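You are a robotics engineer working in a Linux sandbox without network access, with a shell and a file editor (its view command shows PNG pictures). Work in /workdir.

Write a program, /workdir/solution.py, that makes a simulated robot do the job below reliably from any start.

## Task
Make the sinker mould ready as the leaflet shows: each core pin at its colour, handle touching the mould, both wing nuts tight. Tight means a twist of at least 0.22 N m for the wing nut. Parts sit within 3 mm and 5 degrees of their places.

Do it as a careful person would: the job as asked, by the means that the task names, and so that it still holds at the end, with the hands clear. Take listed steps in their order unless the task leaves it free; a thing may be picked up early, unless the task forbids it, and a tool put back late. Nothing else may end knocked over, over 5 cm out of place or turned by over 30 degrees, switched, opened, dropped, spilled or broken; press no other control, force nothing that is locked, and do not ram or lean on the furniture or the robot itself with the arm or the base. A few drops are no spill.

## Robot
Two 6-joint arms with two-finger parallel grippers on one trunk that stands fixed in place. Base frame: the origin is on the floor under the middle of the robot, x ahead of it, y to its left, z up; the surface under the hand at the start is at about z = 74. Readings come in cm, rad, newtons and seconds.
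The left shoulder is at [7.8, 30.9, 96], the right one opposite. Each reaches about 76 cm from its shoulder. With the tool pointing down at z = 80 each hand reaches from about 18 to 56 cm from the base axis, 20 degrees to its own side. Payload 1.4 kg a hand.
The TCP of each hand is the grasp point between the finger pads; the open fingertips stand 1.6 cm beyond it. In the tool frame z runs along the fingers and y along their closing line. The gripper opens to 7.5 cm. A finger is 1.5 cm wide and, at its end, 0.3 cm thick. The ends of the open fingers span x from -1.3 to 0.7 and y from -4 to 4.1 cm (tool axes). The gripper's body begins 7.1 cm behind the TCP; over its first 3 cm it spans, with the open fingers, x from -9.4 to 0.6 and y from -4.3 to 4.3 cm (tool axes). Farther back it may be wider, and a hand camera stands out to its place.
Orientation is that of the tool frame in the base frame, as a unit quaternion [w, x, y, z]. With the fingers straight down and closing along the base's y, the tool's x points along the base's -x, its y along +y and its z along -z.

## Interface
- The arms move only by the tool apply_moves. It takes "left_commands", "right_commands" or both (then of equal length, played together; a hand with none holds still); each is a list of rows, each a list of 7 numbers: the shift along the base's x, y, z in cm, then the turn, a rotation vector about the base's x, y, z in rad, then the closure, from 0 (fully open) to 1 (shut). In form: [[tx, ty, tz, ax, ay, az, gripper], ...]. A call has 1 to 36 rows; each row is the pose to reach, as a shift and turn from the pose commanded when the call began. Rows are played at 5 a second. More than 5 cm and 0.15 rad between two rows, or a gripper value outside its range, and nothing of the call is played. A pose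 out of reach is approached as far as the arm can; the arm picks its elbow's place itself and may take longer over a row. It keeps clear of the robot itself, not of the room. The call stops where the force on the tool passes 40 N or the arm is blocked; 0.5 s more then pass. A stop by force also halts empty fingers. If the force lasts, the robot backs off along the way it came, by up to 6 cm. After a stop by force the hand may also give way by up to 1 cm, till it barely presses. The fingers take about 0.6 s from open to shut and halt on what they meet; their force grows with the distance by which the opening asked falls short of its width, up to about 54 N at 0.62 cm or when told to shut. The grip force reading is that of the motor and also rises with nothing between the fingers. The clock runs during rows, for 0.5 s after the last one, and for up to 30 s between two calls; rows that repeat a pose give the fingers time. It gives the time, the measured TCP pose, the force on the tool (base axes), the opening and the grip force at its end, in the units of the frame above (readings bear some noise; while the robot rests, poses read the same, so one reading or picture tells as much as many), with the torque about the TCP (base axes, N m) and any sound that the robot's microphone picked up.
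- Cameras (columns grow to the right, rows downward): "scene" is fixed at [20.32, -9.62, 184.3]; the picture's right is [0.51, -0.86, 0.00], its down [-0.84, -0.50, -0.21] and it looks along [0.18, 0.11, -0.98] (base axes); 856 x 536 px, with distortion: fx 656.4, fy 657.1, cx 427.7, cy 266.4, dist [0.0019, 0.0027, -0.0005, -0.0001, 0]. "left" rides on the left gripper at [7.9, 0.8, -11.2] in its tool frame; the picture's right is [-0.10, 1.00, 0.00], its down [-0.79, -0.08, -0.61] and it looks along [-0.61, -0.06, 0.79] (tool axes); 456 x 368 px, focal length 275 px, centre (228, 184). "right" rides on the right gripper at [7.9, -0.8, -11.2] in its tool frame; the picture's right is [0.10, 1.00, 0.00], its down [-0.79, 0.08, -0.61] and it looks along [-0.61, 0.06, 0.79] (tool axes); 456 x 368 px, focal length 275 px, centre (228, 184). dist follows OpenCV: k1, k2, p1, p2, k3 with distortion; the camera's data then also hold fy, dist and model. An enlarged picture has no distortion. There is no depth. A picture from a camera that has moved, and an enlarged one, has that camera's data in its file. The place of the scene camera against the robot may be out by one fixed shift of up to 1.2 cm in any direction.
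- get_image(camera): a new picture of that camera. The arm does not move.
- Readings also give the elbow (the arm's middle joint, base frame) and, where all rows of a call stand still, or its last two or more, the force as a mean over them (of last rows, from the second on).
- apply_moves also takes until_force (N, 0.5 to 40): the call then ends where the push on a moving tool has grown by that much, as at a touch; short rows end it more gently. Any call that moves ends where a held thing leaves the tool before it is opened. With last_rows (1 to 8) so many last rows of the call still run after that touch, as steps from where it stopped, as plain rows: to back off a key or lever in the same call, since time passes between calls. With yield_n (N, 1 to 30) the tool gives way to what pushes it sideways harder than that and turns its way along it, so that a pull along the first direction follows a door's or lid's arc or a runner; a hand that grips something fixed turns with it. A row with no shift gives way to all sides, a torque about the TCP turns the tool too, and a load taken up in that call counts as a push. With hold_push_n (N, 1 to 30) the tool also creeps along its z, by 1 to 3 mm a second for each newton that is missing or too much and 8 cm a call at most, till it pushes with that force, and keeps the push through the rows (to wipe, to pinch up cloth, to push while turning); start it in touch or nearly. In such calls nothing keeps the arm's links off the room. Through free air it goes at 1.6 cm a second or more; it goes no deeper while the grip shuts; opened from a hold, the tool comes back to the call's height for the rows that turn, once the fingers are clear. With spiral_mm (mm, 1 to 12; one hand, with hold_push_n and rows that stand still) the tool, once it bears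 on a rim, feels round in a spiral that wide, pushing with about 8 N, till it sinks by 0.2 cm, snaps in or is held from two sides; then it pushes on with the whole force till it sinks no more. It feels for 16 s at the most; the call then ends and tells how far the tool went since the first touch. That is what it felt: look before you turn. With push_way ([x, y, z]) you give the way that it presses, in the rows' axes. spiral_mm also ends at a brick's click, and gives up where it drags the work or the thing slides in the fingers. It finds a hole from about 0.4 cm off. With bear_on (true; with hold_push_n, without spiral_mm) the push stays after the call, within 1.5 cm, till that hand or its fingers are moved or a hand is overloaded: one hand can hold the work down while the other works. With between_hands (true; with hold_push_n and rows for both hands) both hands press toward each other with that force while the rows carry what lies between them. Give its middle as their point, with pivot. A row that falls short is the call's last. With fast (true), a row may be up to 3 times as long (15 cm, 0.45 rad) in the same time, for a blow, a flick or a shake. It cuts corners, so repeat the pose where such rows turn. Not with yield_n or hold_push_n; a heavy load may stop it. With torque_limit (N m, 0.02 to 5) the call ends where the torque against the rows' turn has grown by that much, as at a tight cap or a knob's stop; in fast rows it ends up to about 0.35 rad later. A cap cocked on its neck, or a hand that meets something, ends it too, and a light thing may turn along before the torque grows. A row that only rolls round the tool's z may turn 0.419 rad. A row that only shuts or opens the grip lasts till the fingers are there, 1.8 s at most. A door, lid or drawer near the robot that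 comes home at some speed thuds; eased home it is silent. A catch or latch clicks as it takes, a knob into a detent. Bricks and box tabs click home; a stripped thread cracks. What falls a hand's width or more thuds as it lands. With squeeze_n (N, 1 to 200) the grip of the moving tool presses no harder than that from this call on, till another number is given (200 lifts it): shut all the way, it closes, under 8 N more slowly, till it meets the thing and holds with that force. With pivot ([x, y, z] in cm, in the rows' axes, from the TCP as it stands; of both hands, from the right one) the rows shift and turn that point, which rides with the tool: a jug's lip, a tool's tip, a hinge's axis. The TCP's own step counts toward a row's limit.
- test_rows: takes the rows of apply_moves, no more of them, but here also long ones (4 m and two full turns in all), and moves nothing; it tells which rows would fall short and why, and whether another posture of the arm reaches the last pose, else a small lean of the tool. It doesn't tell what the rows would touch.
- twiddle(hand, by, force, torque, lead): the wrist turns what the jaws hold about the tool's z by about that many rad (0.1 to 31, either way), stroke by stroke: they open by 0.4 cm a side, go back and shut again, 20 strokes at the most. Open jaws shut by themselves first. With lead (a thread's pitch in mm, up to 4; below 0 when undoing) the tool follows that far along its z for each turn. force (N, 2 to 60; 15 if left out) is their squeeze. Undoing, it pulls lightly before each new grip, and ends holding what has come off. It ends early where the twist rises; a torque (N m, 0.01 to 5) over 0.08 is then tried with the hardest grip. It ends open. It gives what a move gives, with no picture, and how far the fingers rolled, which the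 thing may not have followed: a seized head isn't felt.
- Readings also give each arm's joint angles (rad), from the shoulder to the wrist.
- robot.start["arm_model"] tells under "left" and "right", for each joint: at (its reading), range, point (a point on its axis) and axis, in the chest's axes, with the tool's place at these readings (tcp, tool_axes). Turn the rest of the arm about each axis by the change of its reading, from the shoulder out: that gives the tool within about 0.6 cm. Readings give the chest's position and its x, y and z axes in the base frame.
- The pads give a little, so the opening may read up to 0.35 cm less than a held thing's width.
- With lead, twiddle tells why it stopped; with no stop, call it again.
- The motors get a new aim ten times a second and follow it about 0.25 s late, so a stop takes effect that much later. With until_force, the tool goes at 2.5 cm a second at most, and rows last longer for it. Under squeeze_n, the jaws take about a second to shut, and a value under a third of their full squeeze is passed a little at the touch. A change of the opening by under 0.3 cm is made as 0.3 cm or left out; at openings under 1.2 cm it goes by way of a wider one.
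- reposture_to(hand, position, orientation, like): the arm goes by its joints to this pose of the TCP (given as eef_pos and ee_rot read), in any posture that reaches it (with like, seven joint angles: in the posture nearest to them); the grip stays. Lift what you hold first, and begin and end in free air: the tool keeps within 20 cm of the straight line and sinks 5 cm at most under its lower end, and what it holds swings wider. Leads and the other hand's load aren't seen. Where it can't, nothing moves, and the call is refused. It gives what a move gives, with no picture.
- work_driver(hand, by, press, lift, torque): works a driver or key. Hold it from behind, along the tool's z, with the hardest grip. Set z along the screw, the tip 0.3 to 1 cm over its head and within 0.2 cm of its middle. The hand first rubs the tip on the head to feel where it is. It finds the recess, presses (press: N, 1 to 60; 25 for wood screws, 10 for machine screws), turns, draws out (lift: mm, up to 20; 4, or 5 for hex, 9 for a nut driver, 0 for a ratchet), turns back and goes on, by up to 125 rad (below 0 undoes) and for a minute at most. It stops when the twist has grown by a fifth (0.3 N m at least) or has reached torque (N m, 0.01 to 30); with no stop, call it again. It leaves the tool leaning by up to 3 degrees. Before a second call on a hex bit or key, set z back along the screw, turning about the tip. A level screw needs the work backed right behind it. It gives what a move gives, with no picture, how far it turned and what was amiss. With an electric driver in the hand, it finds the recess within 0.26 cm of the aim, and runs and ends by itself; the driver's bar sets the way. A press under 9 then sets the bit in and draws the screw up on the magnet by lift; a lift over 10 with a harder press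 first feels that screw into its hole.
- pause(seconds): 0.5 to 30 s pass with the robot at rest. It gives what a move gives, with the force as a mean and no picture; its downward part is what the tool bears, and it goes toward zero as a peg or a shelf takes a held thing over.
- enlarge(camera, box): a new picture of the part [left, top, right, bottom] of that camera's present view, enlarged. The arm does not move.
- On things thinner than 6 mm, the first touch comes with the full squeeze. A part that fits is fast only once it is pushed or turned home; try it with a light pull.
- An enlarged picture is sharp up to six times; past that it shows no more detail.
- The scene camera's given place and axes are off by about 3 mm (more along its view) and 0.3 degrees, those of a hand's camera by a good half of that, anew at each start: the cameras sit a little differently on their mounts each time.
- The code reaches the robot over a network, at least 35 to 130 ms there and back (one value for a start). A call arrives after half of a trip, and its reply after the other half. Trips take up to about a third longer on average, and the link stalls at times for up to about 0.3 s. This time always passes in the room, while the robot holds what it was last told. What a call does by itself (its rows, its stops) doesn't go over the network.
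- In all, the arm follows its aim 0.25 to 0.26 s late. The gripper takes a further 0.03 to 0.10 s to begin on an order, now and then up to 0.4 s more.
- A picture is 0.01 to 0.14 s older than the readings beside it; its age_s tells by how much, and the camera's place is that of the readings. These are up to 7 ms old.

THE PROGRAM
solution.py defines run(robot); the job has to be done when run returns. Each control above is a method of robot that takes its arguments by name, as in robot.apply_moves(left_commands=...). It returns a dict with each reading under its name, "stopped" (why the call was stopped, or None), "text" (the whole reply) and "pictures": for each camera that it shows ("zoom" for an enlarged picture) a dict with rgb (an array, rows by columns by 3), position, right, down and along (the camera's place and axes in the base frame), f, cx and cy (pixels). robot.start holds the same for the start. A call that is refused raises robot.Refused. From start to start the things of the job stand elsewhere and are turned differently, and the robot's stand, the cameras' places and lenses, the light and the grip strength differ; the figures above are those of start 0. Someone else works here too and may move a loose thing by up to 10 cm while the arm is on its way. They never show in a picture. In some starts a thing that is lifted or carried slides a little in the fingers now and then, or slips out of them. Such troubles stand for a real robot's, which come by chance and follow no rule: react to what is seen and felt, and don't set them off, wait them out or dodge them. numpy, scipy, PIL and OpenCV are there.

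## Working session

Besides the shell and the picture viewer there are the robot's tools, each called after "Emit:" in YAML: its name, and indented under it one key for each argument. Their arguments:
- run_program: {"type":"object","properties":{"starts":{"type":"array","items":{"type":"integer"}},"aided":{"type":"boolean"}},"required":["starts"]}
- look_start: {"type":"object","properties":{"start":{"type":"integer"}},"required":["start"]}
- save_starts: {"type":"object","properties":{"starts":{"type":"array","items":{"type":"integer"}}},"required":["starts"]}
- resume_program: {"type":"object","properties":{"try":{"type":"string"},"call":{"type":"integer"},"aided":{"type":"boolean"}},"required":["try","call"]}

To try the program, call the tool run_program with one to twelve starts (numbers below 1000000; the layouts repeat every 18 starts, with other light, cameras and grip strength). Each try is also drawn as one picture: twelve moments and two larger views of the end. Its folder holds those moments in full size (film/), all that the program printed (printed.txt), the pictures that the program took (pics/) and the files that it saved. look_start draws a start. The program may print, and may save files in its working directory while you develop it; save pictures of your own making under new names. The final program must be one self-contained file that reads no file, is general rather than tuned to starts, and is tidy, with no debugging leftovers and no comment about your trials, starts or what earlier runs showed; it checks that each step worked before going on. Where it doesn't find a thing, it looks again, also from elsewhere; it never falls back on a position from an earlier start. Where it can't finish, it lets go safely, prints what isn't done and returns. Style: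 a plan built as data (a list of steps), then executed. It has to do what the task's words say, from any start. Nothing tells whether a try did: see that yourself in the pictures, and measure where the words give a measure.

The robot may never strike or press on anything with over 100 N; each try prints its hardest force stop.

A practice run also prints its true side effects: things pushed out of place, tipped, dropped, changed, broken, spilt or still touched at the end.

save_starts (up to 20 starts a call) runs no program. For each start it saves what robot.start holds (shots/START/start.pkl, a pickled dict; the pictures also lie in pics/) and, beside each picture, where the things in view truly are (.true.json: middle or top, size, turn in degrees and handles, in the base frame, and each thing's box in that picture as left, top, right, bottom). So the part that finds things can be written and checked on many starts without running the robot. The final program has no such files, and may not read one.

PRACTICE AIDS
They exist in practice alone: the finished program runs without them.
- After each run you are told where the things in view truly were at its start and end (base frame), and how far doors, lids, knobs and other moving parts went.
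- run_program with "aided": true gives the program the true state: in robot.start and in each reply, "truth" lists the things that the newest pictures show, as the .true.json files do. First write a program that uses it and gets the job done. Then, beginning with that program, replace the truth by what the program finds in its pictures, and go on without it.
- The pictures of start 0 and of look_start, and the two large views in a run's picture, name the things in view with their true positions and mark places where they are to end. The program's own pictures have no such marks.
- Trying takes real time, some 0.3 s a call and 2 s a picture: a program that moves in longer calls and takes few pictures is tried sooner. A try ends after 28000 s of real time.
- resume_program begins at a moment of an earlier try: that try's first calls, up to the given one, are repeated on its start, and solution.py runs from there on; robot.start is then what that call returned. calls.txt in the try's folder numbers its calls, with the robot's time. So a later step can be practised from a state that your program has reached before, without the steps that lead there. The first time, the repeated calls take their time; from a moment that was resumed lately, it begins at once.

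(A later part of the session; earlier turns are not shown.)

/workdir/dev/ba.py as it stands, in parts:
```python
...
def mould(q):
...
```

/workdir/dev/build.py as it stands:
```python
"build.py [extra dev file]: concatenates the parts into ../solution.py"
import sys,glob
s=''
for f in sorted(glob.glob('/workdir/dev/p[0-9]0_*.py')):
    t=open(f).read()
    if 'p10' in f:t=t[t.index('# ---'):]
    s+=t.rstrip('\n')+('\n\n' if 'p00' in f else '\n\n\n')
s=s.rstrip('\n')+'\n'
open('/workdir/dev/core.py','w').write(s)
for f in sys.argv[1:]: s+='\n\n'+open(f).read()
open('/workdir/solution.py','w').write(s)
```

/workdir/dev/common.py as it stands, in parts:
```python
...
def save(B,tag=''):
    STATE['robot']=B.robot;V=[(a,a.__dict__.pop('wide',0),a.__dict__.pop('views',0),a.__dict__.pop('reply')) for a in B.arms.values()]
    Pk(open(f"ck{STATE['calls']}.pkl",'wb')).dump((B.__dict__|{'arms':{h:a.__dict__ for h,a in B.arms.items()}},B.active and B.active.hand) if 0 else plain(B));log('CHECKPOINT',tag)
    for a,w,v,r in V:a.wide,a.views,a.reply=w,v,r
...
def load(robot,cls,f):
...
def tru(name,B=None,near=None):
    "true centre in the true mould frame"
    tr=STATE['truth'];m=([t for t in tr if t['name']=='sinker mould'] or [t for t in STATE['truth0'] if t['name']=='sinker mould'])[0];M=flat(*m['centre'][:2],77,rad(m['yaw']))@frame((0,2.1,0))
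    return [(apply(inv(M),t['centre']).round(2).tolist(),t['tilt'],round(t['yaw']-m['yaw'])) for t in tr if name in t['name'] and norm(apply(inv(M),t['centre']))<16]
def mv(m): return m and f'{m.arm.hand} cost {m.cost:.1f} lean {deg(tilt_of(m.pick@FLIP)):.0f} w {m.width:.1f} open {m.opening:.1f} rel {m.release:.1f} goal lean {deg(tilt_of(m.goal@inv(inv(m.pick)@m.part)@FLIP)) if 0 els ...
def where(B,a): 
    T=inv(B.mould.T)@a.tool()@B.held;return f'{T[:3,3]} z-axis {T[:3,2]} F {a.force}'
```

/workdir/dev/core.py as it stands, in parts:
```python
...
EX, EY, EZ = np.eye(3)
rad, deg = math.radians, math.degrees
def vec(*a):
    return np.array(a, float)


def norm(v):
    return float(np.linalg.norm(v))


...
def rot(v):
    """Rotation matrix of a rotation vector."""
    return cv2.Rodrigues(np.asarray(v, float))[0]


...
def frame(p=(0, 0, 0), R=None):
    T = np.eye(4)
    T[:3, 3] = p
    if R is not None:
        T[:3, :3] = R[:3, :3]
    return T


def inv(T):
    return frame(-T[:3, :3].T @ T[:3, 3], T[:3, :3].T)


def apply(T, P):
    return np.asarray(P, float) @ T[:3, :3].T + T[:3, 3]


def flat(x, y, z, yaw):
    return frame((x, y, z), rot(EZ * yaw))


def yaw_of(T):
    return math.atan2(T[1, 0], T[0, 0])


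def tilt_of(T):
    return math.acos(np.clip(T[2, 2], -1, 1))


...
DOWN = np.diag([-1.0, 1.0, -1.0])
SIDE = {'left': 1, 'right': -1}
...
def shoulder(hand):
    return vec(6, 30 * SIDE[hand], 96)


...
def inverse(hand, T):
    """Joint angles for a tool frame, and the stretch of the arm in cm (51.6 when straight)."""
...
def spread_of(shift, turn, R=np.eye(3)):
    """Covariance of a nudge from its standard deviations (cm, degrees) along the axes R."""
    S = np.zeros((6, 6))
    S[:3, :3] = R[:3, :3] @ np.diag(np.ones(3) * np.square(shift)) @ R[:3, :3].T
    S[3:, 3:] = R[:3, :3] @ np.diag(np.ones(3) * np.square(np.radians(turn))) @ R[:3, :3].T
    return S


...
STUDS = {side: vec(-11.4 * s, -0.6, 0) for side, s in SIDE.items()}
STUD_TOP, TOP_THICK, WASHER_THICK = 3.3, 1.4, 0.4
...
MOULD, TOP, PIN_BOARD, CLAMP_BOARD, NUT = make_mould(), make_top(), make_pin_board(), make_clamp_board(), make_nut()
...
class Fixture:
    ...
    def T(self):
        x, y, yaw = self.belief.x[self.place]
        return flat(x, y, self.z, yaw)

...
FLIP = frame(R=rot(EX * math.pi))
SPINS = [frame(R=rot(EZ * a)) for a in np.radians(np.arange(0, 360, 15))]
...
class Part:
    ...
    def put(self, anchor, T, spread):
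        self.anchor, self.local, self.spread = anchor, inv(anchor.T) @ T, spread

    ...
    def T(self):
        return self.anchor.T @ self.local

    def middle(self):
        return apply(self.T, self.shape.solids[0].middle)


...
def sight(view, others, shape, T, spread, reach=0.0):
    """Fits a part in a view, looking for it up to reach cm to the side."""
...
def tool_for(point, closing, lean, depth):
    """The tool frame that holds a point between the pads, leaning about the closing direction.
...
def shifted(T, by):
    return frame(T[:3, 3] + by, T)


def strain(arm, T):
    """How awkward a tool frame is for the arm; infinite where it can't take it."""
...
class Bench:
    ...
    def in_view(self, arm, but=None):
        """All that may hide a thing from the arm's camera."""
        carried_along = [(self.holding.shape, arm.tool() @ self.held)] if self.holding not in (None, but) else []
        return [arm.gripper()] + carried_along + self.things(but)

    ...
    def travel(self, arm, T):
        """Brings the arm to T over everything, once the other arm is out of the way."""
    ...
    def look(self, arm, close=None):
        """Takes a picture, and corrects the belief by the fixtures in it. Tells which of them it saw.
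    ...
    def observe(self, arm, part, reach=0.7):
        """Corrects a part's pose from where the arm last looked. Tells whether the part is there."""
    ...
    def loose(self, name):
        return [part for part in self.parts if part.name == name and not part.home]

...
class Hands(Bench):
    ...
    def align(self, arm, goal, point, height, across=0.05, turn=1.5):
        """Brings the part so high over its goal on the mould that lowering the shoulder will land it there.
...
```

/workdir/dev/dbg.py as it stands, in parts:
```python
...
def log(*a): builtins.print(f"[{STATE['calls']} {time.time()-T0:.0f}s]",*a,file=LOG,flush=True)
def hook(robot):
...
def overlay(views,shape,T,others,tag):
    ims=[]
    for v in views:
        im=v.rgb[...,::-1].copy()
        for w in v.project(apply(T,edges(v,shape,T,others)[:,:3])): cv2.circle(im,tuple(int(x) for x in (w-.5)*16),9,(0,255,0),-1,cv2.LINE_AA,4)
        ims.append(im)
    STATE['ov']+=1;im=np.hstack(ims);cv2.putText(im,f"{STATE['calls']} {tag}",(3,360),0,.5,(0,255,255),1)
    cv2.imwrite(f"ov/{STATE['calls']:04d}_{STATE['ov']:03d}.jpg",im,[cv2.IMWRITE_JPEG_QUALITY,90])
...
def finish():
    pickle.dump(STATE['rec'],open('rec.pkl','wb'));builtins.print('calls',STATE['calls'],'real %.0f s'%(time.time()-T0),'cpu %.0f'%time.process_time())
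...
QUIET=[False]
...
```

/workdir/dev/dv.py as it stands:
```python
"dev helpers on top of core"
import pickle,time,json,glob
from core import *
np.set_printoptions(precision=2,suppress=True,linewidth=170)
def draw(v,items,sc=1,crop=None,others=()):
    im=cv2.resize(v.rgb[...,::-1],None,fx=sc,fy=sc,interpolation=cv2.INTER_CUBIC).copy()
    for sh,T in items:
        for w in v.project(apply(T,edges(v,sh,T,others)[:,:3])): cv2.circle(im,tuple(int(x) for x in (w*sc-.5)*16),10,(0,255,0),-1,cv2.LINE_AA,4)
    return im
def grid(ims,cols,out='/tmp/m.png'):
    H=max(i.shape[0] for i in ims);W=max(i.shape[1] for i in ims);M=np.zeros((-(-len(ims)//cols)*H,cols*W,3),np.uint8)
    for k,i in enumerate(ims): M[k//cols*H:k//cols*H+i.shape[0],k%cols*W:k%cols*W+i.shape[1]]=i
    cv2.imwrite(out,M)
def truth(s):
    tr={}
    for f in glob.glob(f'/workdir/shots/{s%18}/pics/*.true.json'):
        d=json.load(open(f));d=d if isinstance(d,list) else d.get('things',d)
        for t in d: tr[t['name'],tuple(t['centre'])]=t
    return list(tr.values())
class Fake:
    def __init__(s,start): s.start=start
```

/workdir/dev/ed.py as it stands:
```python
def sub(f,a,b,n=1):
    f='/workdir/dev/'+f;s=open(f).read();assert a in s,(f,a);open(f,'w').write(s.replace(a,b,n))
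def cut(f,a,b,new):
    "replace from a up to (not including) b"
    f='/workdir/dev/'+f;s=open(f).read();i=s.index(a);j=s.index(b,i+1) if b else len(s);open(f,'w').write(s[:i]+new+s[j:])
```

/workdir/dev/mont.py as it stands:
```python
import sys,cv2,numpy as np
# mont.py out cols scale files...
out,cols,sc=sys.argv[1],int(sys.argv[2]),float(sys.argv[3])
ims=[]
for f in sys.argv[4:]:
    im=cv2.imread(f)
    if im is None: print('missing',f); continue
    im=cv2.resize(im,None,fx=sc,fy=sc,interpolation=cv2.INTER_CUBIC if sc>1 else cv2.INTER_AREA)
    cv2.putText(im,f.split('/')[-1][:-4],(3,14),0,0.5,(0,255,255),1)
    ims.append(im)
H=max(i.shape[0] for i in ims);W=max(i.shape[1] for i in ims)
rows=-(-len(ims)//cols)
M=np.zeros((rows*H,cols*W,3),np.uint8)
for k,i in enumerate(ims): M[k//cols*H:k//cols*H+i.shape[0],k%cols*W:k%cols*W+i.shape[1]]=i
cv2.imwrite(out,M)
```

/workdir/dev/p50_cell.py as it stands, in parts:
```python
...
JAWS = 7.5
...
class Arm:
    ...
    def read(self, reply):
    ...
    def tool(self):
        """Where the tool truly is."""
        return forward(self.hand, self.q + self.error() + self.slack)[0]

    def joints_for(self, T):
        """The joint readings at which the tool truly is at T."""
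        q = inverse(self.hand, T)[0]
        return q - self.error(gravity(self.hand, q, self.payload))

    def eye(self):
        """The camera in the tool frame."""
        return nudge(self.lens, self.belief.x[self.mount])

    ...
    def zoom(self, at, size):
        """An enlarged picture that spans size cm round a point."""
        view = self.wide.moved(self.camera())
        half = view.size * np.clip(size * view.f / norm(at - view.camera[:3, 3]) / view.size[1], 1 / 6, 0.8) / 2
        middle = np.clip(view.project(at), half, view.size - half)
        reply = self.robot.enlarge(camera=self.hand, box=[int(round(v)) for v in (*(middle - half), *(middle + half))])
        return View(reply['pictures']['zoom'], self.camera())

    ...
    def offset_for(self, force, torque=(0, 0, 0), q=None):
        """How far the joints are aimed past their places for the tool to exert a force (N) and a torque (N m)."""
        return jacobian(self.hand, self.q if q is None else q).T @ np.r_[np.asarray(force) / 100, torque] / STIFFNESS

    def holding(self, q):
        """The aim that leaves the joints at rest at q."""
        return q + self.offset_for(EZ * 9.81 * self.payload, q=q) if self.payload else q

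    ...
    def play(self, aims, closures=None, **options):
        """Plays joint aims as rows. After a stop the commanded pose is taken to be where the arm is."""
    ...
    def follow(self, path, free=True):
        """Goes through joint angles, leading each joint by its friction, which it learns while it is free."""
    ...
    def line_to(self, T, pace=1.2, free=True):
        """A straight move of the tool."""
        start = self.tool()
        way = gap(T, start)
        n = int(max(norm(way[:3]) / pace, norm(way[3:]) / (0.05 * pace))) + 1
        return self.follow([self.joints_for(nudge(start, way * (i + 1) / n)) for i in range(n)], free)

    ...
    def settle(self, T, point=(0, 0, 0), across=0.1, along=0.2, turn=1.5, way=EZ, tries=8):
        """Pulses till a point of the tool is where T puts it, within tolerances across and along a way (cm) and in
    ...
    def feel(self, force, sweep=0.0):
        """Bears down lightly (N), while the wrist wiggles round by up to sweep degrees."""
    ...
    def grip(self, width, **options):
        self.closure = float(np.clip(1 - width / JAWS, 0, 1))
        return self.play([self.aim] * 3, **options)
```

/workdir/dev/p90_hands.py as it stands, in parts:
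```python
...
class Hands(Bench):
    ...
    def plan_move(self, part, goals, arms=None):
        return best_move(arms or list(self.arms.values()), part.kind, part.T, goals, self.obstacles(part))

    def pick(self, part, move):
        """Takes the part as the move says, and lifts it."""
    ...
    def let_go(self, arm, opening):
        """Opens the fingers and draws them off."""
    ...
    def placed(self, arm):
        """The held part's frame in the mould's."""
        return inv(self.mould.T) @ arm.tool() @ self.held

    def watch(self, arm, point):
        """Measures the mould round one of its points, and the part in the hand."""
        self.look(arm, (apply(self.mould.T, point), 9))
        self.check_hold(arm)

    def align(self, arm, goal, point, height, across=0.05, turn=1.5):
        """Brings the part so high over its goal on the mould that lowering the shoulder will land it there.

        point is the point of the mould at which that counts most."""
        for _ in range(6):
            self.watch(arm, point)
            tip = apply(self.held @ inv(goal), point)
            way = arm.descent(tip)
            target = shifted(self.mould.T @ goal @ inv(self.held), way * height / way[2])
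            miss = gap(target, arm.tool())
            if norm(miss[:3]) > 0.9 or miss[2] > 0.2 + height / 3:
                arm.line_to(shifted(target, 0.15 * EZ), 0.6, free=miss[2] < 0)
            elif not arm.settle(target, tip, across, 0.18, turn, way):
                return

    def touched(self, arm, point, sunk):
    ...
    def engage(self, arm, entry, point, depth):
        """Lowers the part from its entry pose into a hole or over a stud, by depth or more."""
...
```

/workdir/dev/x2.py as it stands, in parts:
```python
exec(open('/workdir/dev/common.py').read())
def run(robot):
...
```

```bash
cd /workdir/runs/018_start14; tail -1 calls.txt; awk -F'[[ ]' '$2>270 && $2<331' log.txt | grep "fix" | cut -c1-110; cd ../../dev; cat > t3.py <<'E'
from dv import *
R=pickle.load(open('../runs/018_start14/rec.pkl','rb'));last=None
for i,(n,k,r) in enumerate(R):
    if n=='apply_moves':
        j=np.degrees(r['left_joint angles'])[[0,1,3,4,5,6]]
        if 280<i+117<306:print(i+117,len(k['left_commands']),np.array(r['left_eef_pos']),j-last,np.array(r['left_force']).round(0))
        last=j
E
./r t3.py
```

```text
589 663.9 s enlarge
[273 80s]   fix mould left q 0.97 n 637 [0.16 0.08 0.09] [-0.14 -0.1   0.21]
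[277 82s]   fix mould left q 0.88 n 539 [-0.16 -0.12 -0.05] [ 0.04  0.1  -0.19]
[288 88s]   fix mould left q 0.93 n 523 [-0.03 -0.08  0.02] [-0.19  0.02  0.11]
[299 94s]   fix mould left q 0.94 n 528 [-0.04 -0.05 -0.02] [-0.13  0.06  0.08]
[310 101s]   fix mould left q 0.98 n 553 [ 0.01 -0.06  0.06] [-0.15 -0.02  0.06]
[321 106s]   fix mould left q 0.98 n 557 [-0.02 -0.02  0.  ] [ 0.06  0.04 -0.11]
281 3 [45.98 -0.16 79.1 ] [0. 0. 0. 0. 0. 0.] [ 4. -3.  2.]
282 3 [45.98 -0.17 79.1 ] [ 0.    0.   -0.11  0.    0.    0.  ] [ 1. -1.  2.]
283 3 [45.98 -0.16 79.1 ] [0. 0. 0. 0. 0. 0.] [ 2. -1.  2.]
284 3 [46.05 -0.07 79.1 ] [-0.06  0.11  0.    0.    0.    0.  ] [-0.  0.  1.]
285 3 [46.03 -0.1  79.11] [ 0.   -0.11  0.11  0.    0.    0.  ] [ 4. -3.  2.]
286 3 [46.05 -0.07 79.09] [ 0.    0.11 -0.11  0.    0.    0.  ] [-2.  1.  2.]
290 3 [46.03 -0.11 79.1 ] [ 0.    0.06 -0.17  0.17 -0.11  0.  ] [ 1. -1.  2.]
291 3 [45.98 -0.17 79.1 ] [ 0.06  0.   -0.11  0.11  0.11  0.  ] [-4.  3.  0.]
292 3 [45.94 -0.22 79.09] [0.11 0.   0.11 0.   0.   0.  ] [-0.  1.  0.]
293 3 [46.   -0.16 79.1 ] [-0.11  0.   -0.11  0.    0.    0.  ] [-1.  1.  1.]
294 3 [46.03 -0.09 79.07] [-0.06  0.11 -0.11  0.11  0.    0.  ] [-3.  1.  0.]
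295 3 [46.05 -0.08 79.09] [ 0.    0.11 -0.4   0.29  0.    0.  ] [-4.  2.  0.]
296 3 [46.05 -0.07 79.09] [0.   0.   0.11 0.   0.   0.  ] [ 1. -1.  2.]
297 3 [46.02 -0.1  79.09] [0.06 0.   0.   0.   0.   0.  ] [ 4. -3.  2.]
301 3 [46.03 -0.09 79.09] [-0.06  0.    0.    0.   -0.11  0.  ] [ 3. -3.  3.]
302 3 [46.03 -0.09 79.09] [0. 0. 0. 0. 0. 0.] [ 1. -1.  2.]
303 3 [46.01 -0.11 79.1 ] [0. 0. 0. 0. 0. 0.] [ 4. -2.  2.]
304 3 [46.03 -0.09 79.09] [ 0.    0.   -0.11  0.    0.    0.  ] [-4.  2.  2.]
305 3 [46.02 -0.12 79.09] [ 0.    0.11 -0.17  0.17  0.    0.  ] [-7.  4.  1.]
```

```bash
cd /workdir/dev
python - <<'E'
from ed import *
sub('p90_hands.py','''            if norm(miss[:3]) > 0.9 or miss[2] > 0.2 + height / 3:
                arm.line_to(shifted(target, 0.15 * EZ), 0.6, free=miss[2] < 0)
            elif not arm.settle(target, tip, across, 0.18, turn, way):
                return
''','''            if norm(miss[:3]) > 1.1 or miss[2] > 0.5 * height or pulses == 8:
                arm.line_to(shifted(target, 0.4 * EZ), 0.6, free=miss[2] < 0)
            pulses = arm.settle(target, tip, across, 0.16, turn, way)
            if norm(miss[:3]) < 0.4 and not pulses:
                return
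''')
sub('p90_hands.py','''        for _ in range(6):
            self.watch''','''        pulses = 0
        for _ in range(5):
            self.watch''')
open('p90_hands.py','a').write('''
    def sink(self, arm, goal):
        """Lowers a part that is on its studs, till it is at its goal or goes no farther."""
        for _ in range(8):
            left = self.placed(arm)[2, 3] - goal[2, 3]
            if left < 0.15:
                return
            arm.line_to(self.mould.T @ shifted(goal, max(0.0, left - 0.7) * EZ) @ inv(self.held), 0.2, free=False)
            log('sink', where(self, arm), tru(self.holding.name))
            if self.placed(arm)[2, 3] - goal[2, 3] > left - 0.15:
                arm.feel(3, 2)
                log('sinkw', where(self, arm), tru(self.holding.name))
                if self.placed(arm)[2, 3] - goal[2, 3] > left - 0.15:
                    return
''')
E
cat > x3.py <<'E'
exec(open('/workdir/dev/common.py').read())
def run(robot):
  hook(robot)
  try:
    B=load(robot,Hands,'/workdir/runs/018_start14/ck589.pkl')
    p=B.loose('top')[0];m=B.plan_move(p,[(B.mould.T@frame(0.8*EZ),0)]);log(mv(m),(inv(p.T)@m.pick)[:3]);a=m.arm
    B.pick(p,m);log('picked',a.width,B.held[:3,3],a.force)
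    entry=frame(STUD_TOP*EZ)
    B.travel(a,shifted(B.mould.T@entry@inv(B.held),2.5*EZ));save(B,'top over')
    al=B.align;B.align=lambda arm,g,pt,h:al(arm,g,pt,h+.15,0.06,(1,1,0.3))
    B.engage(a,entry,STUD_TOP*EZ,0.8);del B.align
    B.sink(a,frame(0.6*EZ));B.watch(a,0*EZ);log('down',where(B,a),tru('top'))
    B.let_go(a,m.release);B.look(a);log('end',B.observe(a,p),(inv(B.mould.T)@p.T)[:3,2:].T.ravel(),tru('top'));p.home=True;p.put(B.mould,B.mould.T,spread_of(.03,.2))
    save(B,'top')
    for side in SIDE:
        G=[frame(STUDS[side]+2.6*EZ)@f@S for f in(np.eye(4),FLIP) for S in SPINS]
        ms=[(B.plan_move(p,[(B.mould.T@g,0) for g in G]),p) for p in B.loose('washer')];log([mv(m) for m,p in ms])
        m,p=min([x for x in ms if x[0]],key=lambda x:x[0].cost);a=m.arm;entry=shifted(inv(B.mould.T)@m.goal,0.9*EZ)
        B.pick(p,m);log('picked',a.width,B.held[:3,3])
        B.travel(a,shifted(B.mould.T@entry@inv(B.held),2.5*EZ))
        B.engage(a,entry,STUDS[side]+STUD_TOP*EZ,0.65)
        B.let_go(a,m.release);p.put(B.mould,shifted(B.mould.T@entry,-1.9*EZ),spread_of(.05,1));B.look(a);log('end',B.observe(a,p),apply(inv(B.mould.T),p.middle()),tru('washer'));p.home=True
    save(B,'washers')
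  except Exception: print(traceback.format_exc()[-600:])
  finish()
E
python build.py x3.py
```

```text
(no output)
```

Emit:
resume_program:
  try: "018_start14"
  call: 589
  aided: true

```text
start 14: the program ran to its end; ended at 864 s after 181 calls; force stops 0; side effects: none; picture: runs/019_start14/film.png
truly, at the start (base frame, cm): sinker mould middle [48.4, -4.5, 77.1], turned -85.0 degrees; blue core pin middle [46.8, 25.4, 76.8], turned -89.0 degrees; red core pin middle [46.7, 29.0, 76.8], turned -89.0 degrees; yellow core pin middle [46.7, 32.6, 76.8], turned -89.0 degrees; red core pin middle [47.0, 14.6, 76.8], turned -89.0 degrees; blue core pin middle [46.9, 21.8, 76.8], turned -89.0 degrees; yellow core pin middle [47.0, 18.2, 76.8], turned -89.0 degrees; brass dowel middle [55.3, 27.7, 76.6], turned 91.0 degrees; brass dowel middle [37.2, 3.1, 75.4], turned 25.0 degrees; mould top middle [55.9, -36.2, 76.9], turned -89.0 degrees; thick washer middle [46.7, -26.3, 76.1], turned 91.0 degrees; thick washer middle [46.8, -31.3, 76.1], turned 91.0 degrees; wing nut middle [45.3, -35.9, 76.2], turned 48.0 degrees; wing nut middle [49.8, -50.7, 75.0], turned -167.0 degrees; pin board middle [48.2, 23.6, 75.5], turned -89.0 degrees; clamp board middle [51.4, -36.2, 75.2], turned -89.0 degrees
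truly, at the end (base frame, cm): sinker mould middle [48.4, -4.5, 77.1], turned -85.0 degrees; blue core pin middle [48.6, 3.0, 77.0], turned -85.0 degrees; red core pin middle [48.9, 0.0, 77.0], turned -85.0 degrees; yellow core pin middle [49.1, -3.0, 77.0], turned -85.0 degrees; red core pin middle [49.4, -6.0, 77.0], turned -85.0 degrees; blue core pin middle [49.7, -9.0, 77.0], turned -85.0 degrees; yellow core pin middle [49.9, -12.0, 77.0], turned -85.0 degrees; brass dowel middle [53.0, -14.0, 76.8], turned -4.0 degrees; brass dowel middle [51.3, 5.5, 76.8], turned 62.0 degrees; mould top middle [50.6, -4.4, 77.7], turned -85.0 degrees; thick washer middle [48.9, 6.9, 78.6], turned 97.0 degrees; thick washer middle [50.9, -15.7, 78.6], turned 173.0 degrees; wing nut middle [45.3, -35.9, 76.2], turned 48.0 degrees; wing nut middle [49.8, -50.7, 75.0], turned -167.0 degrees; clamp board middle [51.4, -36.2, 75.2], turned -89.0 degrees; leaflet middle [77.6, -8.8, 87.3], turned -99.0 degrees
calls 770 real 294 s cpu 6
```

```bash
cd /workdir/runs/019_start14; grep -v "fix \|sight" log.txt | cut -c1-180 | head -70
```

```text
[589 184s] right cost 2.2 lean 16 w 5.6 open 7.5 rel 7.0 goal lean 0 [[ 0.96  0.   -0.28  0.19]
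 [-0.   -1.   -0.    0.  ]
 [-0.28 -0.   -0.96  1.86]]
[606 193s] picked 5.56 [0.39 0.01 1.99] [ 8.3 -2.2 -5.6]
[607 194s] CHECKPOINT top over
[621 201s] over [-0.08  0.11  3.72] z-axis [-0.01  0.    1.  ] F [-6.6 -3.4 -7.3] [([-0.11, 0.12, 4.5], 1, 0)]
[622 201s] dip [-0.02 -0.05  3.26] z-axis [-0.01  0.01  1.  ] F [-5.  -3.6 -2. ] [([-0.02, 0.01, 4.1], 1, 0)]
[623 205s] wiggled [ 0.06 -0.15  2.38] z-axis [-0.02  0.02  1.  ] F [-5.8 -2.2 -2.7] [([0.08, 0.0, 3.2], 1, 0)]
[625 205s] sunk 0.8960357146000728 [ 0.13 -0.02  2.4 ] z-axis [-0.02  0.02  1.  ] F [-5.8 -2.2 -2.7]
[626 207s] sink [ 0.09 -0.11  1.05] z-axis [-0.01  0.01  1.  ] F [-3.  -1.9 -6.8] [([0.07, -0.1, 1.8], 1, 0)]
[627 207s] sink [ 0.01 -0.08  0.53] z-axis [-0.01  0.    1.  ] F [ 4.4  2.  -4.8] [([-0.02, 0.01, 1.3], 1, 0)]
[629 208s] down [-0.01 -0.03  0.58] z-axis [-0.01 -0.    1.  ] F [ 4.4  2.  -4.8] [([-0.02, 0.01, 1.3], 1, 0)]
[634 210s] end True [ 0.    0.01  1.   -0.04  0.07  0.14] [([-0.02, 0.01, 0.7], 0, 0)]
[634 210s] CHECKPOINT top
[634 211s] ['right cost 2.0 lean 24 w 2.2 open 4.6 rel 3.6 goal lean 0', 'right cost 2.0 lean 24 w 2.2 open 4.6 rel 3.6 goal lean 0']
[655 220s] picked 2.14 [0.16 0.02 1.12]
[690 241s] over [-11.44  -0.53   3.8 ] z-axis [-0.01 -0.01  1.  ] F [-3.5 -3.6 -0.9] [([-11.41, -0.6, 3.8], 1, 181)]
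[691 242s] dip [-11.32  -0.71   3.27] z-axis [-0.02 -0.    1.  ] F [0.4 0.7 3. ] [([-11.31, -0.61, 3.4], 1, 181)]
[692 247s] wiggled [-11.34  -0.72   2.28] z-axis [-0.02  0.    1.  ] F [-5.2 -4.7  0.2] [([-11.31, -0.61, 2.3], 1, 180)]
[695 248s] sunk 1.1582845848578835 [-11.34  -0.61   2.34] z-axis [-0.02  0.    1.  ] F [-5.2 -4.7  0.2]
[701 251s] end True [-11.38  -0.6    1.59] [([-11.31, -0.61, 1.6], 0, 181)]
[701 251s] ['right cost 0.6 lean 0 w 2.2 open 4.6 rel 3.6 goal lean 0']
[723 261s] picked 2.14 [-0.01  0.02  0.86]
[759 283s] over [11.33 -0.49  3.93] z-axis [-0.01 -0.    1.  ] F [-0.2 -0.1  0.6] [([-11.31, -0.61, 1.6], 0, 181), ([11.58, -0.5, 4.1], 7, 242)]
[760 284s] dip [11.35 -0.6   3.64] z-axis [-0.01  0.01  1.  ] F [-0.2  0.2  3.2] [([-11.31, -0.61, 1.6], 0, 181), ([11.57, -0.6, 3.8], 7, 242)]
[761 289s] wiggled [11.35 -0.67  2.64] z-axis [-0.01  0.02  1.  ] F [-4.9 -0.9  0.5] [([-11.31, -0.61, 1.6], 0, 181), ([11.47, -0.59, 2.8], 7, 243)]
[764 290s] sunk 0.8098268499941677 [11.33 -0.58  2.69] z-axis [-0.01  0.01  1.  ] F [-4.9 -0.9  0.5]
[770 294s] end True [11.38 -0.58  1.61] [([-11.31, -0.61, 1.6], 0, 182), ([11.38, -0.59, 1.6], 0, 258)]
[770 294s] CHECKPOINT washers
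```

```bash
cd /workdir/dev
cat > x4.py <<'E'
exec(open('/workdir/dev/common.py').read())
def spin(B,a,side,ang,force,n=None):
    c=apply(B.mould.T,STUDS[side]);T=a.tool();n=n or int(abs(ang)/.12)+1
    path=[a.joints_for(frame(c)@frame(R=rot(EZ*ang*(i+1)/n))@frame(-c)@T) for i in range(n)]
    aims=[];last=a.q
    for q in path:
        pace=np.clip((q-last)/rad(.25),-1,1);aims.append(a.holding(q)+pace*a.drag[(pace>0).astype(int),range(6)]+a.offset_for(-EZ*force,q=q));last=q
    a.play(aims+[aims[-1]]*2)
def nutstate(B,a): 
    T=B.placed(a);return f'{T[:3,3]} yaw {deg(yaw_of(T)):.0f} tilt {deg(tilt_of(T)):.1f} F {a.force.round(0)} T {a.torque} {tru("nut")}'
def run(robot):
  hook(robot)
  try:
    B=load(robot,Hands,'/workdir/runs/019_start14/ck770.pkl');side='right'
    G=[frame(STUDS[side]+3.0*EZ)@S for S in SPINS]
    ms=[(B.plan_move(p,[(B.mould.T@g,0) for g in G]),p) for p in B.loose('nut')];log([mv(m) for m,p in ms])
    m,p=min([x for x in ms if x[0]],key=lambda x:x[0].cost);a=m.arm;entry=shifted(inv(B.mould.T)@m.goal,0.3*EZ);pt=STUDS[side]+STUD_TOP*EZ
    B.pick(p,m);log('picked',a.width,B.held[:3,3])
    B.travel(a,shifted(B.mould.T@entry@inv(B.held),2.5*EZ))
    B.align(a,entry,pt,.35);log('over',nutstate(B,a));save(B,'nut over')
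    a.feel(2);log('dip',nutstate(B,a))
    for _ in range(2):a.feel(2,2.5);log('wig',nutstate(B,a))
    B.watch(a,pt);log('seen',nutstate(B,a));save(B,'nut on')
    for ang in(40,-30,-30,-30,-30,-20):
        spin(B,a,side,rad(ang),3);B.watch(a,pt);log('turn',ang,nutstate(B,a))
    B.let_go(a,4.8);B.look(a);B.observe(a,p);T=inv(B.mould.T)@p.T;log('end',T[:3,3],deg(yaw_of(T)),deg(tilt_of(T)),tru('nut'));save(B,'free')
  except Exception: print(traceback.format_exc()[-600:])
  finish()
E
python build.py x4.py
```

```text
(no output)
```

Emit:
resume_program:
  try: "019_start14"
  call: 770
  aided: true

```text
start 14: the program ran to its end; ended at 913 s after 38 calls; force stops 0; side effects: mould nut1 is still touched; picture: runs/020_start14/film.png
truly, at the start (base frame, cm): sinker mould middle [48.4, -4.5, 77.1], turned -85.0 degrees; blue core pin middle [46.8, 25.4, 76.8], turned -89.0 degrees; red core pin middle [46.7, 29.0, 76.8], turned -89.0 degrees; yellow core pin middle [46.7, 32.6, 76.8], turned -89.0 degrees; red core pin middle [47.0, 14.6, 76.8], turned -89.0 degrees; blue core pin middle [46.9, 21.8, 76.8], turned -89.0 degrees; yellow core pin middle [47.0, 18.2, 76.8], turned -89.0 degrees; brass dowel middle [55.3, 27.7, 76.6], turned 91.0 degrees; brass dowel middle [37.2, 3.1, 75.4], turned 25.0 degrees; mould top middle [55.9, -36.2, 76.9], turned -89.0 degrees; thick washer middle [46.7, -26.3, 76.1], turned 91.0 degrees; thick washer middle [46.8, -31.3, 76.1], turned 91.0 degrees; wing nut middle [45.3, -35.9, 76.2], turned 48.0 degrees; wing nut middle [49.8, -50.7, 75.0], turned -167.0 degrees; pin board middle [48.2, 23.6, 75.5], turned -89.0 degrees; clamp board middle [51.4, -36.2, 75.2], turned -89.0 degrees
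truly, at the end (base frame, cm): sinker mould middle [48.4, -4.5, 77.1], turned -85.0 degrees; blue core pin middle [48.6, 3.0, 77.0], turned -85.0 degrees; red core pin middle [48.9, 0.0, 77.0], turned -85.0 degrees; yellow core pin middle [49.1, -3.0, 77.0], turned -85.0 degrees; red core pin middle [49.4, -5.9, 77.0], turned -85.0 degrees; blue core pin middle [49.6, -8.9, 77.0], turned -86.0 degrees; yellow core pin middle [49.9, -11.9, 77.0], turned -85.0 degrees; brass dowel middle [53.0, -14.0, 76.8], turned -4.0 degrees; brass dowel middle [51.3, 5.5, 76.8], turned 62.0 degrees; mould top middle [50.5, -4.3, 77.7], turned -85.0 degrees; thick washer middle [48.9, 6.9, 78.6], turned 96.0 degrees; thick washer middle [50.7, -19.9, 74.2], turned 169.0 degrees; wing nut middle [50.9, -15.8, 80.5], turned 62.0 degrees; wing nut middle [49.8, -50.7, 75.0], turned -167.0 degrees; clamp board middle [51.4, -36.2, 75.2], turned -89.0 degrees; leaflet middle [77.6, -8.8, 87.3], turned -99.0 degrees
Traceback (most recent call last):
  File "solution.py", line 1655, in run
    spin(B,a,side,rad(ang),3);B.watch(a,pt);log('turn',ang,nutstate(B,a))
                              ~~~~~~~^^^^^^
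  File "solution.py", line 1568, in watch
    self.check_hold(arm)
    ~~~~~~~~~~~~~~~^^^^^
  File "solution.py", line 1547, in check_hold
    raise Lost('the %s has left the fingers' % part.name)
<run_path>.Lost: the nut has left the fingers

calls 808 real 133 s cpu 2
```

```bash
cd /workdir/runs/020_start14; grep -v "fix \|sight" log.txt | cut -c1-200 | head -70; cd ov; python /workdir/dev/mont.py /tmp/m.png 3 1 $(ls | tail -22 | awk 'NR%3==0' | head -5) $(ls | tail -1)
```

```text
[770 97s] ['right cost 2.3 lean 8 w 4.1 open 6.5 rel 5.5 goal lean 0', 'right cost 3.5 lean 8 w 4.1 open 6.5 rel 5.5 goal lean 0']
[787 107s] picked 3.96 [0.2  0.02 2.38]
[798 115s] over [11.34 -0.5   3.62] yaw 16 tilt 0.6 F [-2. -1. -1.] T [ 0.   -0.03 -0.01] [([11.38, -0.59, 4.7], 0, 196)]
[798 115s] CHECKPOINT nut over
[799 116s] dip [11.35 -0.67  3.13] yaw 16 tilt 1.2 F [-5. -2.  2.] T [0.01 0.08 0.  ] [([11.37, -0.69, 4.2], 1, 196)]
[800 122s] wig [11.34 -0.6   2.43] yaw 16 tilt 1.4 F [-5. -0.  2.] T [ 0.02 -0.02  0.  ] [([11.38, -0.59, 3.5], 0, 196)]
[801 127s] wig [11.32 -0.53  2.38] yaw 16 tilt 1.4 F [-5. -2.  4.] T [ 0.03 -0.06  0.03] [([11.38, -0.59, 3.5], 0, 196)]
[804 130s] seen [11.35 -0.5   2.38] yaw 16 tilt 1.1 F [-5. -2.  4.] T [ 0.03 -0.06  0.03] [([11.38, -0.59, 3.5], 0, 196)]
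[804 130s] CHECKPOINT nut on
```

View /tmp/m.png

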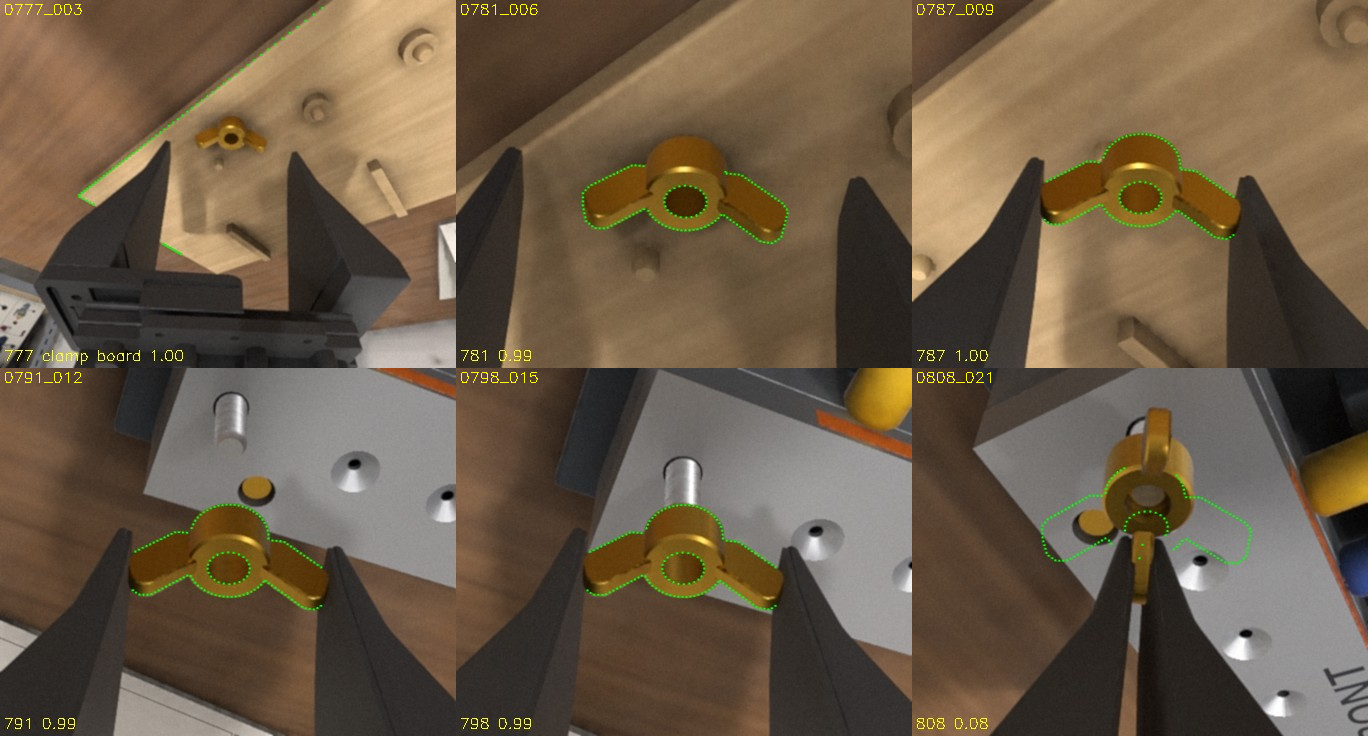

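```bash
cd /workdir/dev; cat > t3.py <<'E'
from dv import *
import sys
R=pickle.load(open('../runs/020_start14/rec.pkl','rb'));last=None
for i,(n,k,r) in enumerate(R[:23]):
    w=[t['centre'] for t in r.get('truth',[]) if 'washer' in t['name']]
    print(i+771,n,r.get('time_s'),r.get('right_eef_pos'),w)
R=pickle.load(open('../runs/019_start14/rec.pkl','rb'))
for n,k,r in R[-7:]:print(n,r.get('time_s'),r.get('right_eef_pos'),r.get('right_gripper_width'),[t['centre'] for t in r.get('truth',[]) if 'washer' in t['name']])
E
./r t3.py | sed -n '1,4p;19,30p'; ls ../runs/020_start14 ../runs/020_start14/film; sed -n '765,772p' ../runs/020_start14/calls.txt
```

```text
771 apply_moves 869.4 [45.54, -35.69, 80.62] [[48.9, 6.9, 78.6], [50.7, -19.9, 74.2]]
772 get_image None None [[48.9, 6.9, 78.6], [50.7, -19.9, 74.2]]
773 enlarge None None [[48.9, 6.9, 78.6], [50.7, -19.9, 74.2]]
774 apply_moves 871.6 [45.15, -35.68, 79.0] [[48.9, 6.9, 78.6], [50.7, -19.9, 74.2]]
789 get_image None None [[48.9, 6.9, 78.6], [50.7, -19.9, 74.2]]
790 enlarge None None [[48.9, 6.9, 78.6], [50.7, -19.9, 74.2]]
791 enlarge None None [[48.9, 6.9, 78.6], [50.7, -19.9, 74.2]]
792 apply_moves 889.9 [51.05, -15.72, 83.59] [[48.9, 6.9, 78.6], [50.7, -19.9, 74.2]]
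793 apply_moves 891.2 [50.71, -15.66, 82.61] [[48.9, 6.9, 78.6], [50.7, -19.9, 74.2]]
enlarge None None None [[48.9, 6.9, 78.6], [50.9, -15.8, 79.8]]
apply_moves 858.3 [51.05, -15.73, 80.54] 2.14 [[48.9, 6.9, 78.6], [50.9, -15.8, 79.8]]
apply_moves 860.8 [51.06, -15.69, 80.56] 3.64 [[48.9, 6.9, 78.6], [50.9, -15.7, 78.6]]
apply_moves 863.0 [51.19, -15.62, 83.78] 3.64 [[48.9, 6.9, 78.6], [50.9, -15.7, 78.6]]
reposture_to 863.9 [51.19, -15.62, 83.75] 3.64 [[48.9, 6.9, 78.6], [50.9, -15.7, 78.6]]
get_image None None None [[48.9, 6.9, 78.6], [50.9, -15.7, 78.6]]
enlarge None None None [[48.9, 6.9, 78.6], [50.9, -15.7, 78.6]]
../runs/020_start14:
calls.txt
ck798.pkl
ck804.pkl
film
film.png
log.txt
ov
pics
printed.txt
rec.pkl
solution.py

../runs/020_start14/film:
00_662s.png
01_697s.png
02_697s.png
03_735s.png
04_774s.png
05_774s.png
06_815s.png
07_815s.png
08_858s.png
09_910s.png
10_910s.png
11_913s.png
765 858.4 s apply_moves
766 860.0 s apply_moves
767 862.3 s apply_moves
768 863.1 s reposture_to
769 863.2 s get_image
770 863.4 s enlarge
771 869.4 s apply_moves
772 869.5 s get_image
```

```bash
cd /workdir/dev
cat > x4.py <<'E'
exec(open('/workdir/dev/common.py').read())
def nut(B,a,p,side):
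    pt=STUDS[side]+3*EZ;B.look(a,(apply(B.mould.T,pt),9));v=a.zoom(apply(B.mould.T,pt),7);o=B.in_view(a,p);z=(inv(B.mould.T)@p.T)[2,3]
    QUIET[0]=True;S=[sight(v,o,NUT,B.mould.T@flat(*STUDS[side][:2],z,y),spread_of((.04,.04,.3),(1,1,8)),.3) for y in np.radians(np.arange(0,180,15))];QUIET[0]=False
    s=max(S,key=lambda s:s.quality*s.count);p.put(B.mould,s.T,s.spread);overlay([v],NUT,s.T,o,'nut');T=inv(B.mould.T)@s.T
    return f'q {s.quality:.2f} {T[:3,3]} yaw {deg(yaw_of(T))%180:.0f} tilt {deg(tilt_of(T)):.1f} {tru("nut")}'
def run(robot):
  hook(robot)
  try:
    B=load(robot,Hands,'/workdir/runs/020_start14/ck804.pkl');side='right';a=B.arms['right'];p=B.holding
    B.let_go(a,5.5);log('free',nut(B,a,p,side))
    c=apply(B.mould.T,STUDS[side]);to=c-shoulder('right');R=rot(EZ*math.atan2(to[1],to[0]))@rot(-EY*rad(30))@DOWN;tip=vec(.4,0,1.6)
    at=lambda ang,z,r=1.65:frame(c+vec(r*math.cos(ang),r*math.sin(ang),z)-R@tip,R)
    a.closure=1.0
    for rnd in range(7):
        z=(inv(B.mould.T)@p.T)[2,3]+.7;a0=yaw_of(p.T)+rad(75)
        if rnd==0:B.travel(a,at(a0,z+3.5));B.look(a)
        else:a.line_to(at(a0,z+2.5))
        a.line_to(at(a0,z+.3),.6);a.settle(at(a0,z),tip,.2,.2,3)
        n=8 if rnd<2 else 20
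        for h in range(2 if rnd<2 else 1):
            a.follow([a.joints_for(at(a0-(k+1)*math.pi/8,z)) for k in range(n)],False);a0-=n*math.pi/8
            log(' tip miss',apply(a.tool(),tip)-apply(at(a0,z),tip),a.force.round(0),tru('nut'))
        a.line_to(shifted(a.tool(),2.5*EZ),.8,False);log('round',rnd,nut(B,a,p,side));save(B,'round')
  except Exception: print(traceback.format_exc()[-600:])
  finish()
E
python build.py x4.py
```

```text
(no output)
```

Emit:
resume_program:
  try: "020_start14"
  call: 804
  aided: true

```text
start 14: the program ran to its end; ended at 1013 s after 67 calls; force stops 0; side effects: none; picture: runs/021_start14/film.png
truly, at the start (base frame, cm): sinker mould middle [48.4, -4.5, 77.1], turned -85.0 degrees; blue core pin middle [46.8, 25.4, 76.8], turned -89.0 degrees; red core pin middle [46.7, 29.0, 76.8], turned -89.0 degrees; yellow core pin middle [46.7, 32.6, 76.8], turned -89.0 degrees; red core pin middle [47.0, 14.6, 76.8], turned -89.0 degrees; blue core pin middle [46.9, 21.8, 76.8], turned -89.0 degrees; yellow core pin middle [47.0, 18.2, 76.8], turned -89.0 degrees; brass dowel middle [55.3, 27.7, 76.6], turned 91.0 degrees; brass dowel middle [37.2, 3.1, 75.4], turned 25.0 degrees; mould top middle [55.9, -36.2, 76.9], turned -89.0 degrees; thick washer middle [46.7, -26.3, 76.1], turned 91.0 degrees; thick washer middle [46.8, -31.3, 76.1], turned 91.0 degrees; wing nut middle [45.3, -35.9, 76.2], turned 48.0 degrees; wing nut middle [49.8, -50.7, 75.0], turned -167.0 degrees; pin board middle [48.2, 23.6, 75.5], turned -89.0 degrees; clamp board middle [51.4, -36.2, 75.2], turned -89.0 degrees
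truly, at the end (base frame, cm): sinker mould middle [48.4, -4.5, 77.1], turned -85.0 degrees; blue core pin middle [48.6, 3.0, 77.0], turned -85.0 degrees; red core pin middle [48.9, 0.0, 77.0], turned -85.0 degrees; yellow core pin middle [49.1, -3.0, 77.0], turned -85.0 degrees; red core pin middle [49.4, -5.9, 77.0], turned -85.0 degrees; blue core pin middle [49.7, -8.9, 77.0], turned -86.0 degrees; yellow core pin middle [50.0, -11.9, 77.0], turned -84.0 degrees; brass dowel middle [51.3, 5.5, 76.8], turned 62.0 degrees; mould top middle [50.5, -4.3, 77.7], turned -85.0 degrees; thick washer middle [48.9, 6.9, 78.6], turned 96.0 degrees; thick washer middle [50.7, -19.9, 74.2], turned 169.0 degrees; wing nut middle [50.9, -15.7, 80.4], turned -70.0 degrees; wing nut middle [49.8, -50.7, 75.0], turned -167.0 degrees; clamp board middle [51.4, -36.2, 75.2], turned -89.0 degrees; leaflet middle [77.6, -8.8, 87.3], turned -99.0 degrees; pin board middle [48.2, 23.6, 75.5], turned -89.0 degrees
calls 871 real 94 s cpu 5
```

```bash
cd /workdir/runs/021_start14; grep -v "fix \|sight" log.txt | cut -c1-200 | head -70
```

```text
[811 32s] free q 0.87 [11.4  -0.59  2.54] yaw 16 tilt 0.8 [([11.38, -0.59, 3.5], 0, 196)]
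[817 38s]  tip miss [ 1.13 -0.19  0.52] [2. 0. 1.] [([11.38, -0.59, 3.5], 0, 177)]
[818 40s]  tip miss [0.09 0.1  0.83] [-3. -1.  3.] [([11.38, -0.59, 3.5], 0, 167)]
[822 43s] round 0 q 0.92 [11.29 -0.63  2.59] yaw 166 tilt 1.0 [([11.38, -0.59, 3.5], 0, 167)]
[822 43s] CHECKPOINT round
[826 46s]  tip miss [ 0.44 -0.21  0.32] [-1. -0.  1.] [([11.38, -0.59, 3.5], 0, 152)]
[827 48s]  tip miss [-1.85  1.42  0.33] [-2.  2.  4.] [([11.38, -0.59, 3.5], 0, 142)]
[831 51s] round 1 q 0.94 [11.41 -0.59  2.48] yaw 142 tilt 1.0 [([11.38, -0.59, 3.5], 0, 142)]
[831 51s] CHECKPOINT round
[834 55s]  tip miss [0.31 0.19 0.27] [4. 2. 1.] [([11.38, -0.59, 3.5], 0, 87)]
[838 58s] round 2 q 0.92 [11.27 -0.63  2.5 ] yaw 87 tilt 1.0 [([11.38, -0.59, 3.5], 0, 87)]
[838 58s] CHECKPOINT round
[842 65s]  tip miss [-1.05  0.44  0.45] [-0.  2.  4.] [([11.38, -0.59, 3.5], 0, 68)]
[846 69s] round 3 q 0.92 [11.37 -0.61  2.53] yaw 68 tilt 0.9 [([11.38, -0.59, 3.5], 0, 68)]
[846 69s] CHECKPOINT round
[850 74s]  tip miss [-2.14  0.23  0.23] [-4. -1.  6.] [([11.38, -0.59, 3.5], 0, 48)]
[854 77s] round 4 q 0.92 [11.38 -0.61  2.48] yaw 48 tilt 0.6 [([11.38, -0.59, 3.5], 0, 48)]
[854 77s] CHECKPOINT round
[858 83s]  tip miss [-1.65  0.78  0.34] [-2.  1.  6.] [([11.38, -0.59, 3.5], 0, 32)]
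[862 85s] round 5 q 0.91 [11.38 -0.6   2.52] yaw 33 tilt 0.7 [([11.38, -0.59, 3.5], 0, 32)]
[862 85s] CHECKPOINT round
[867 91s]  tip miss [-1.51  1.79  0.23] [1. 3. 4.] [([11.38, -0.59, 3.4], 0, 15)]
[871 94s] round 6 q 0.88 [11.41 -0.59  2.47] yaw 16 tilt 0.4 [([11.38, -0.59, 3.4], 0, 15)]
[871 94s] CHECKPOINT round
```

```bash
cd /workdir/dev; sed -n '1,/^def run/p' x4.py | head -n -1 > nutx.py; cat >> nutx.py <<'E'
def spin(B,a,side,ang,force,n=None):
    c=apply(B.mould.T,STUDS[side]);T=a.tool();n=n or int(abs(ang)/.12)+1
    path=[a.joints_for(frame(c)@frame(R=rot(EZ*ang*(i+1)/n))@frame(-c)@T) for i in range(n)]
    aims=[];last=a.q
    for q in path:
        pace=np.clip((q-last)/rad(.25),-1,1);aims.append(a.holding(q)+pace*a.drag[(pace>0).astype(int),range(6)]+a.offset_for(-EZ*force,q=q));last=q
    a.play(aims+[aims[-1]]*2)
def jt(a): return f'aim-q {np.degrees(a.aim-a.q)} T {a.torque} w {a.width} q6 {deg(a.q[5]):.0f}'
E
cp nutx.py x4.py; cat >> x4.py <<'E'
def run(robot):
  hook(robot)
  try:
    B=load(robot,Hands,'/workdir/runs/021_start14/ck822.pkl');side='right';a=B.arms['right'];p=[q for q in B.parts if q.name=='nut' and q.anchor is B.mould][0]
    def grab():
        Ts=[tool_for(apply(p.T,(0,0,.65)),w*p.T[:3,1]*(1,1,0)/norm(p.T[:2,1]),0,.55) for w in(1,-1)]
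        T=min(Ts,key=lambda T:inverse('right',T)[0][5] if strain(a,T)<math.inf else 9);log('grab',np.degrees(inverse('right',T)[0]))
        a.closure=1-4.8/JAWS;B.travel(a,shifted(T,2.5*EZ));B.look(a);a.line_to(shifted(T,.3*EZ),.6);a.settle(T,(0,0,1),.1,.1,2);a.grip(0);log('gripped',jt(a))
    grab()
    for k in range(5):spin(B,a,side,rad(-15),0);log('turn',jt(a),tru('nut'))
    spin(B,a,side,rad(15),0);log('back',jt(a),tru('nut'));spin(B,a,side,rad(15),0);log('back',jt(a),tru('nut'))
    for k in range(3):
        r=a.read(robot.twiddle(hand='right',by=6.28,lead=1.25));log('tw',r['time_s'],np.degrees(a.q),a.width,tru('nut'))
    a.aim=a.q;a.closure=1-a.width/JAWS;B.let_go(a,4.8);log('end',nut(B,a,p,side))
  except Exception: print(traceback.format_exc()[-600:])
  finish()
E
python build.py x4.py
```

```text
(no output)
```

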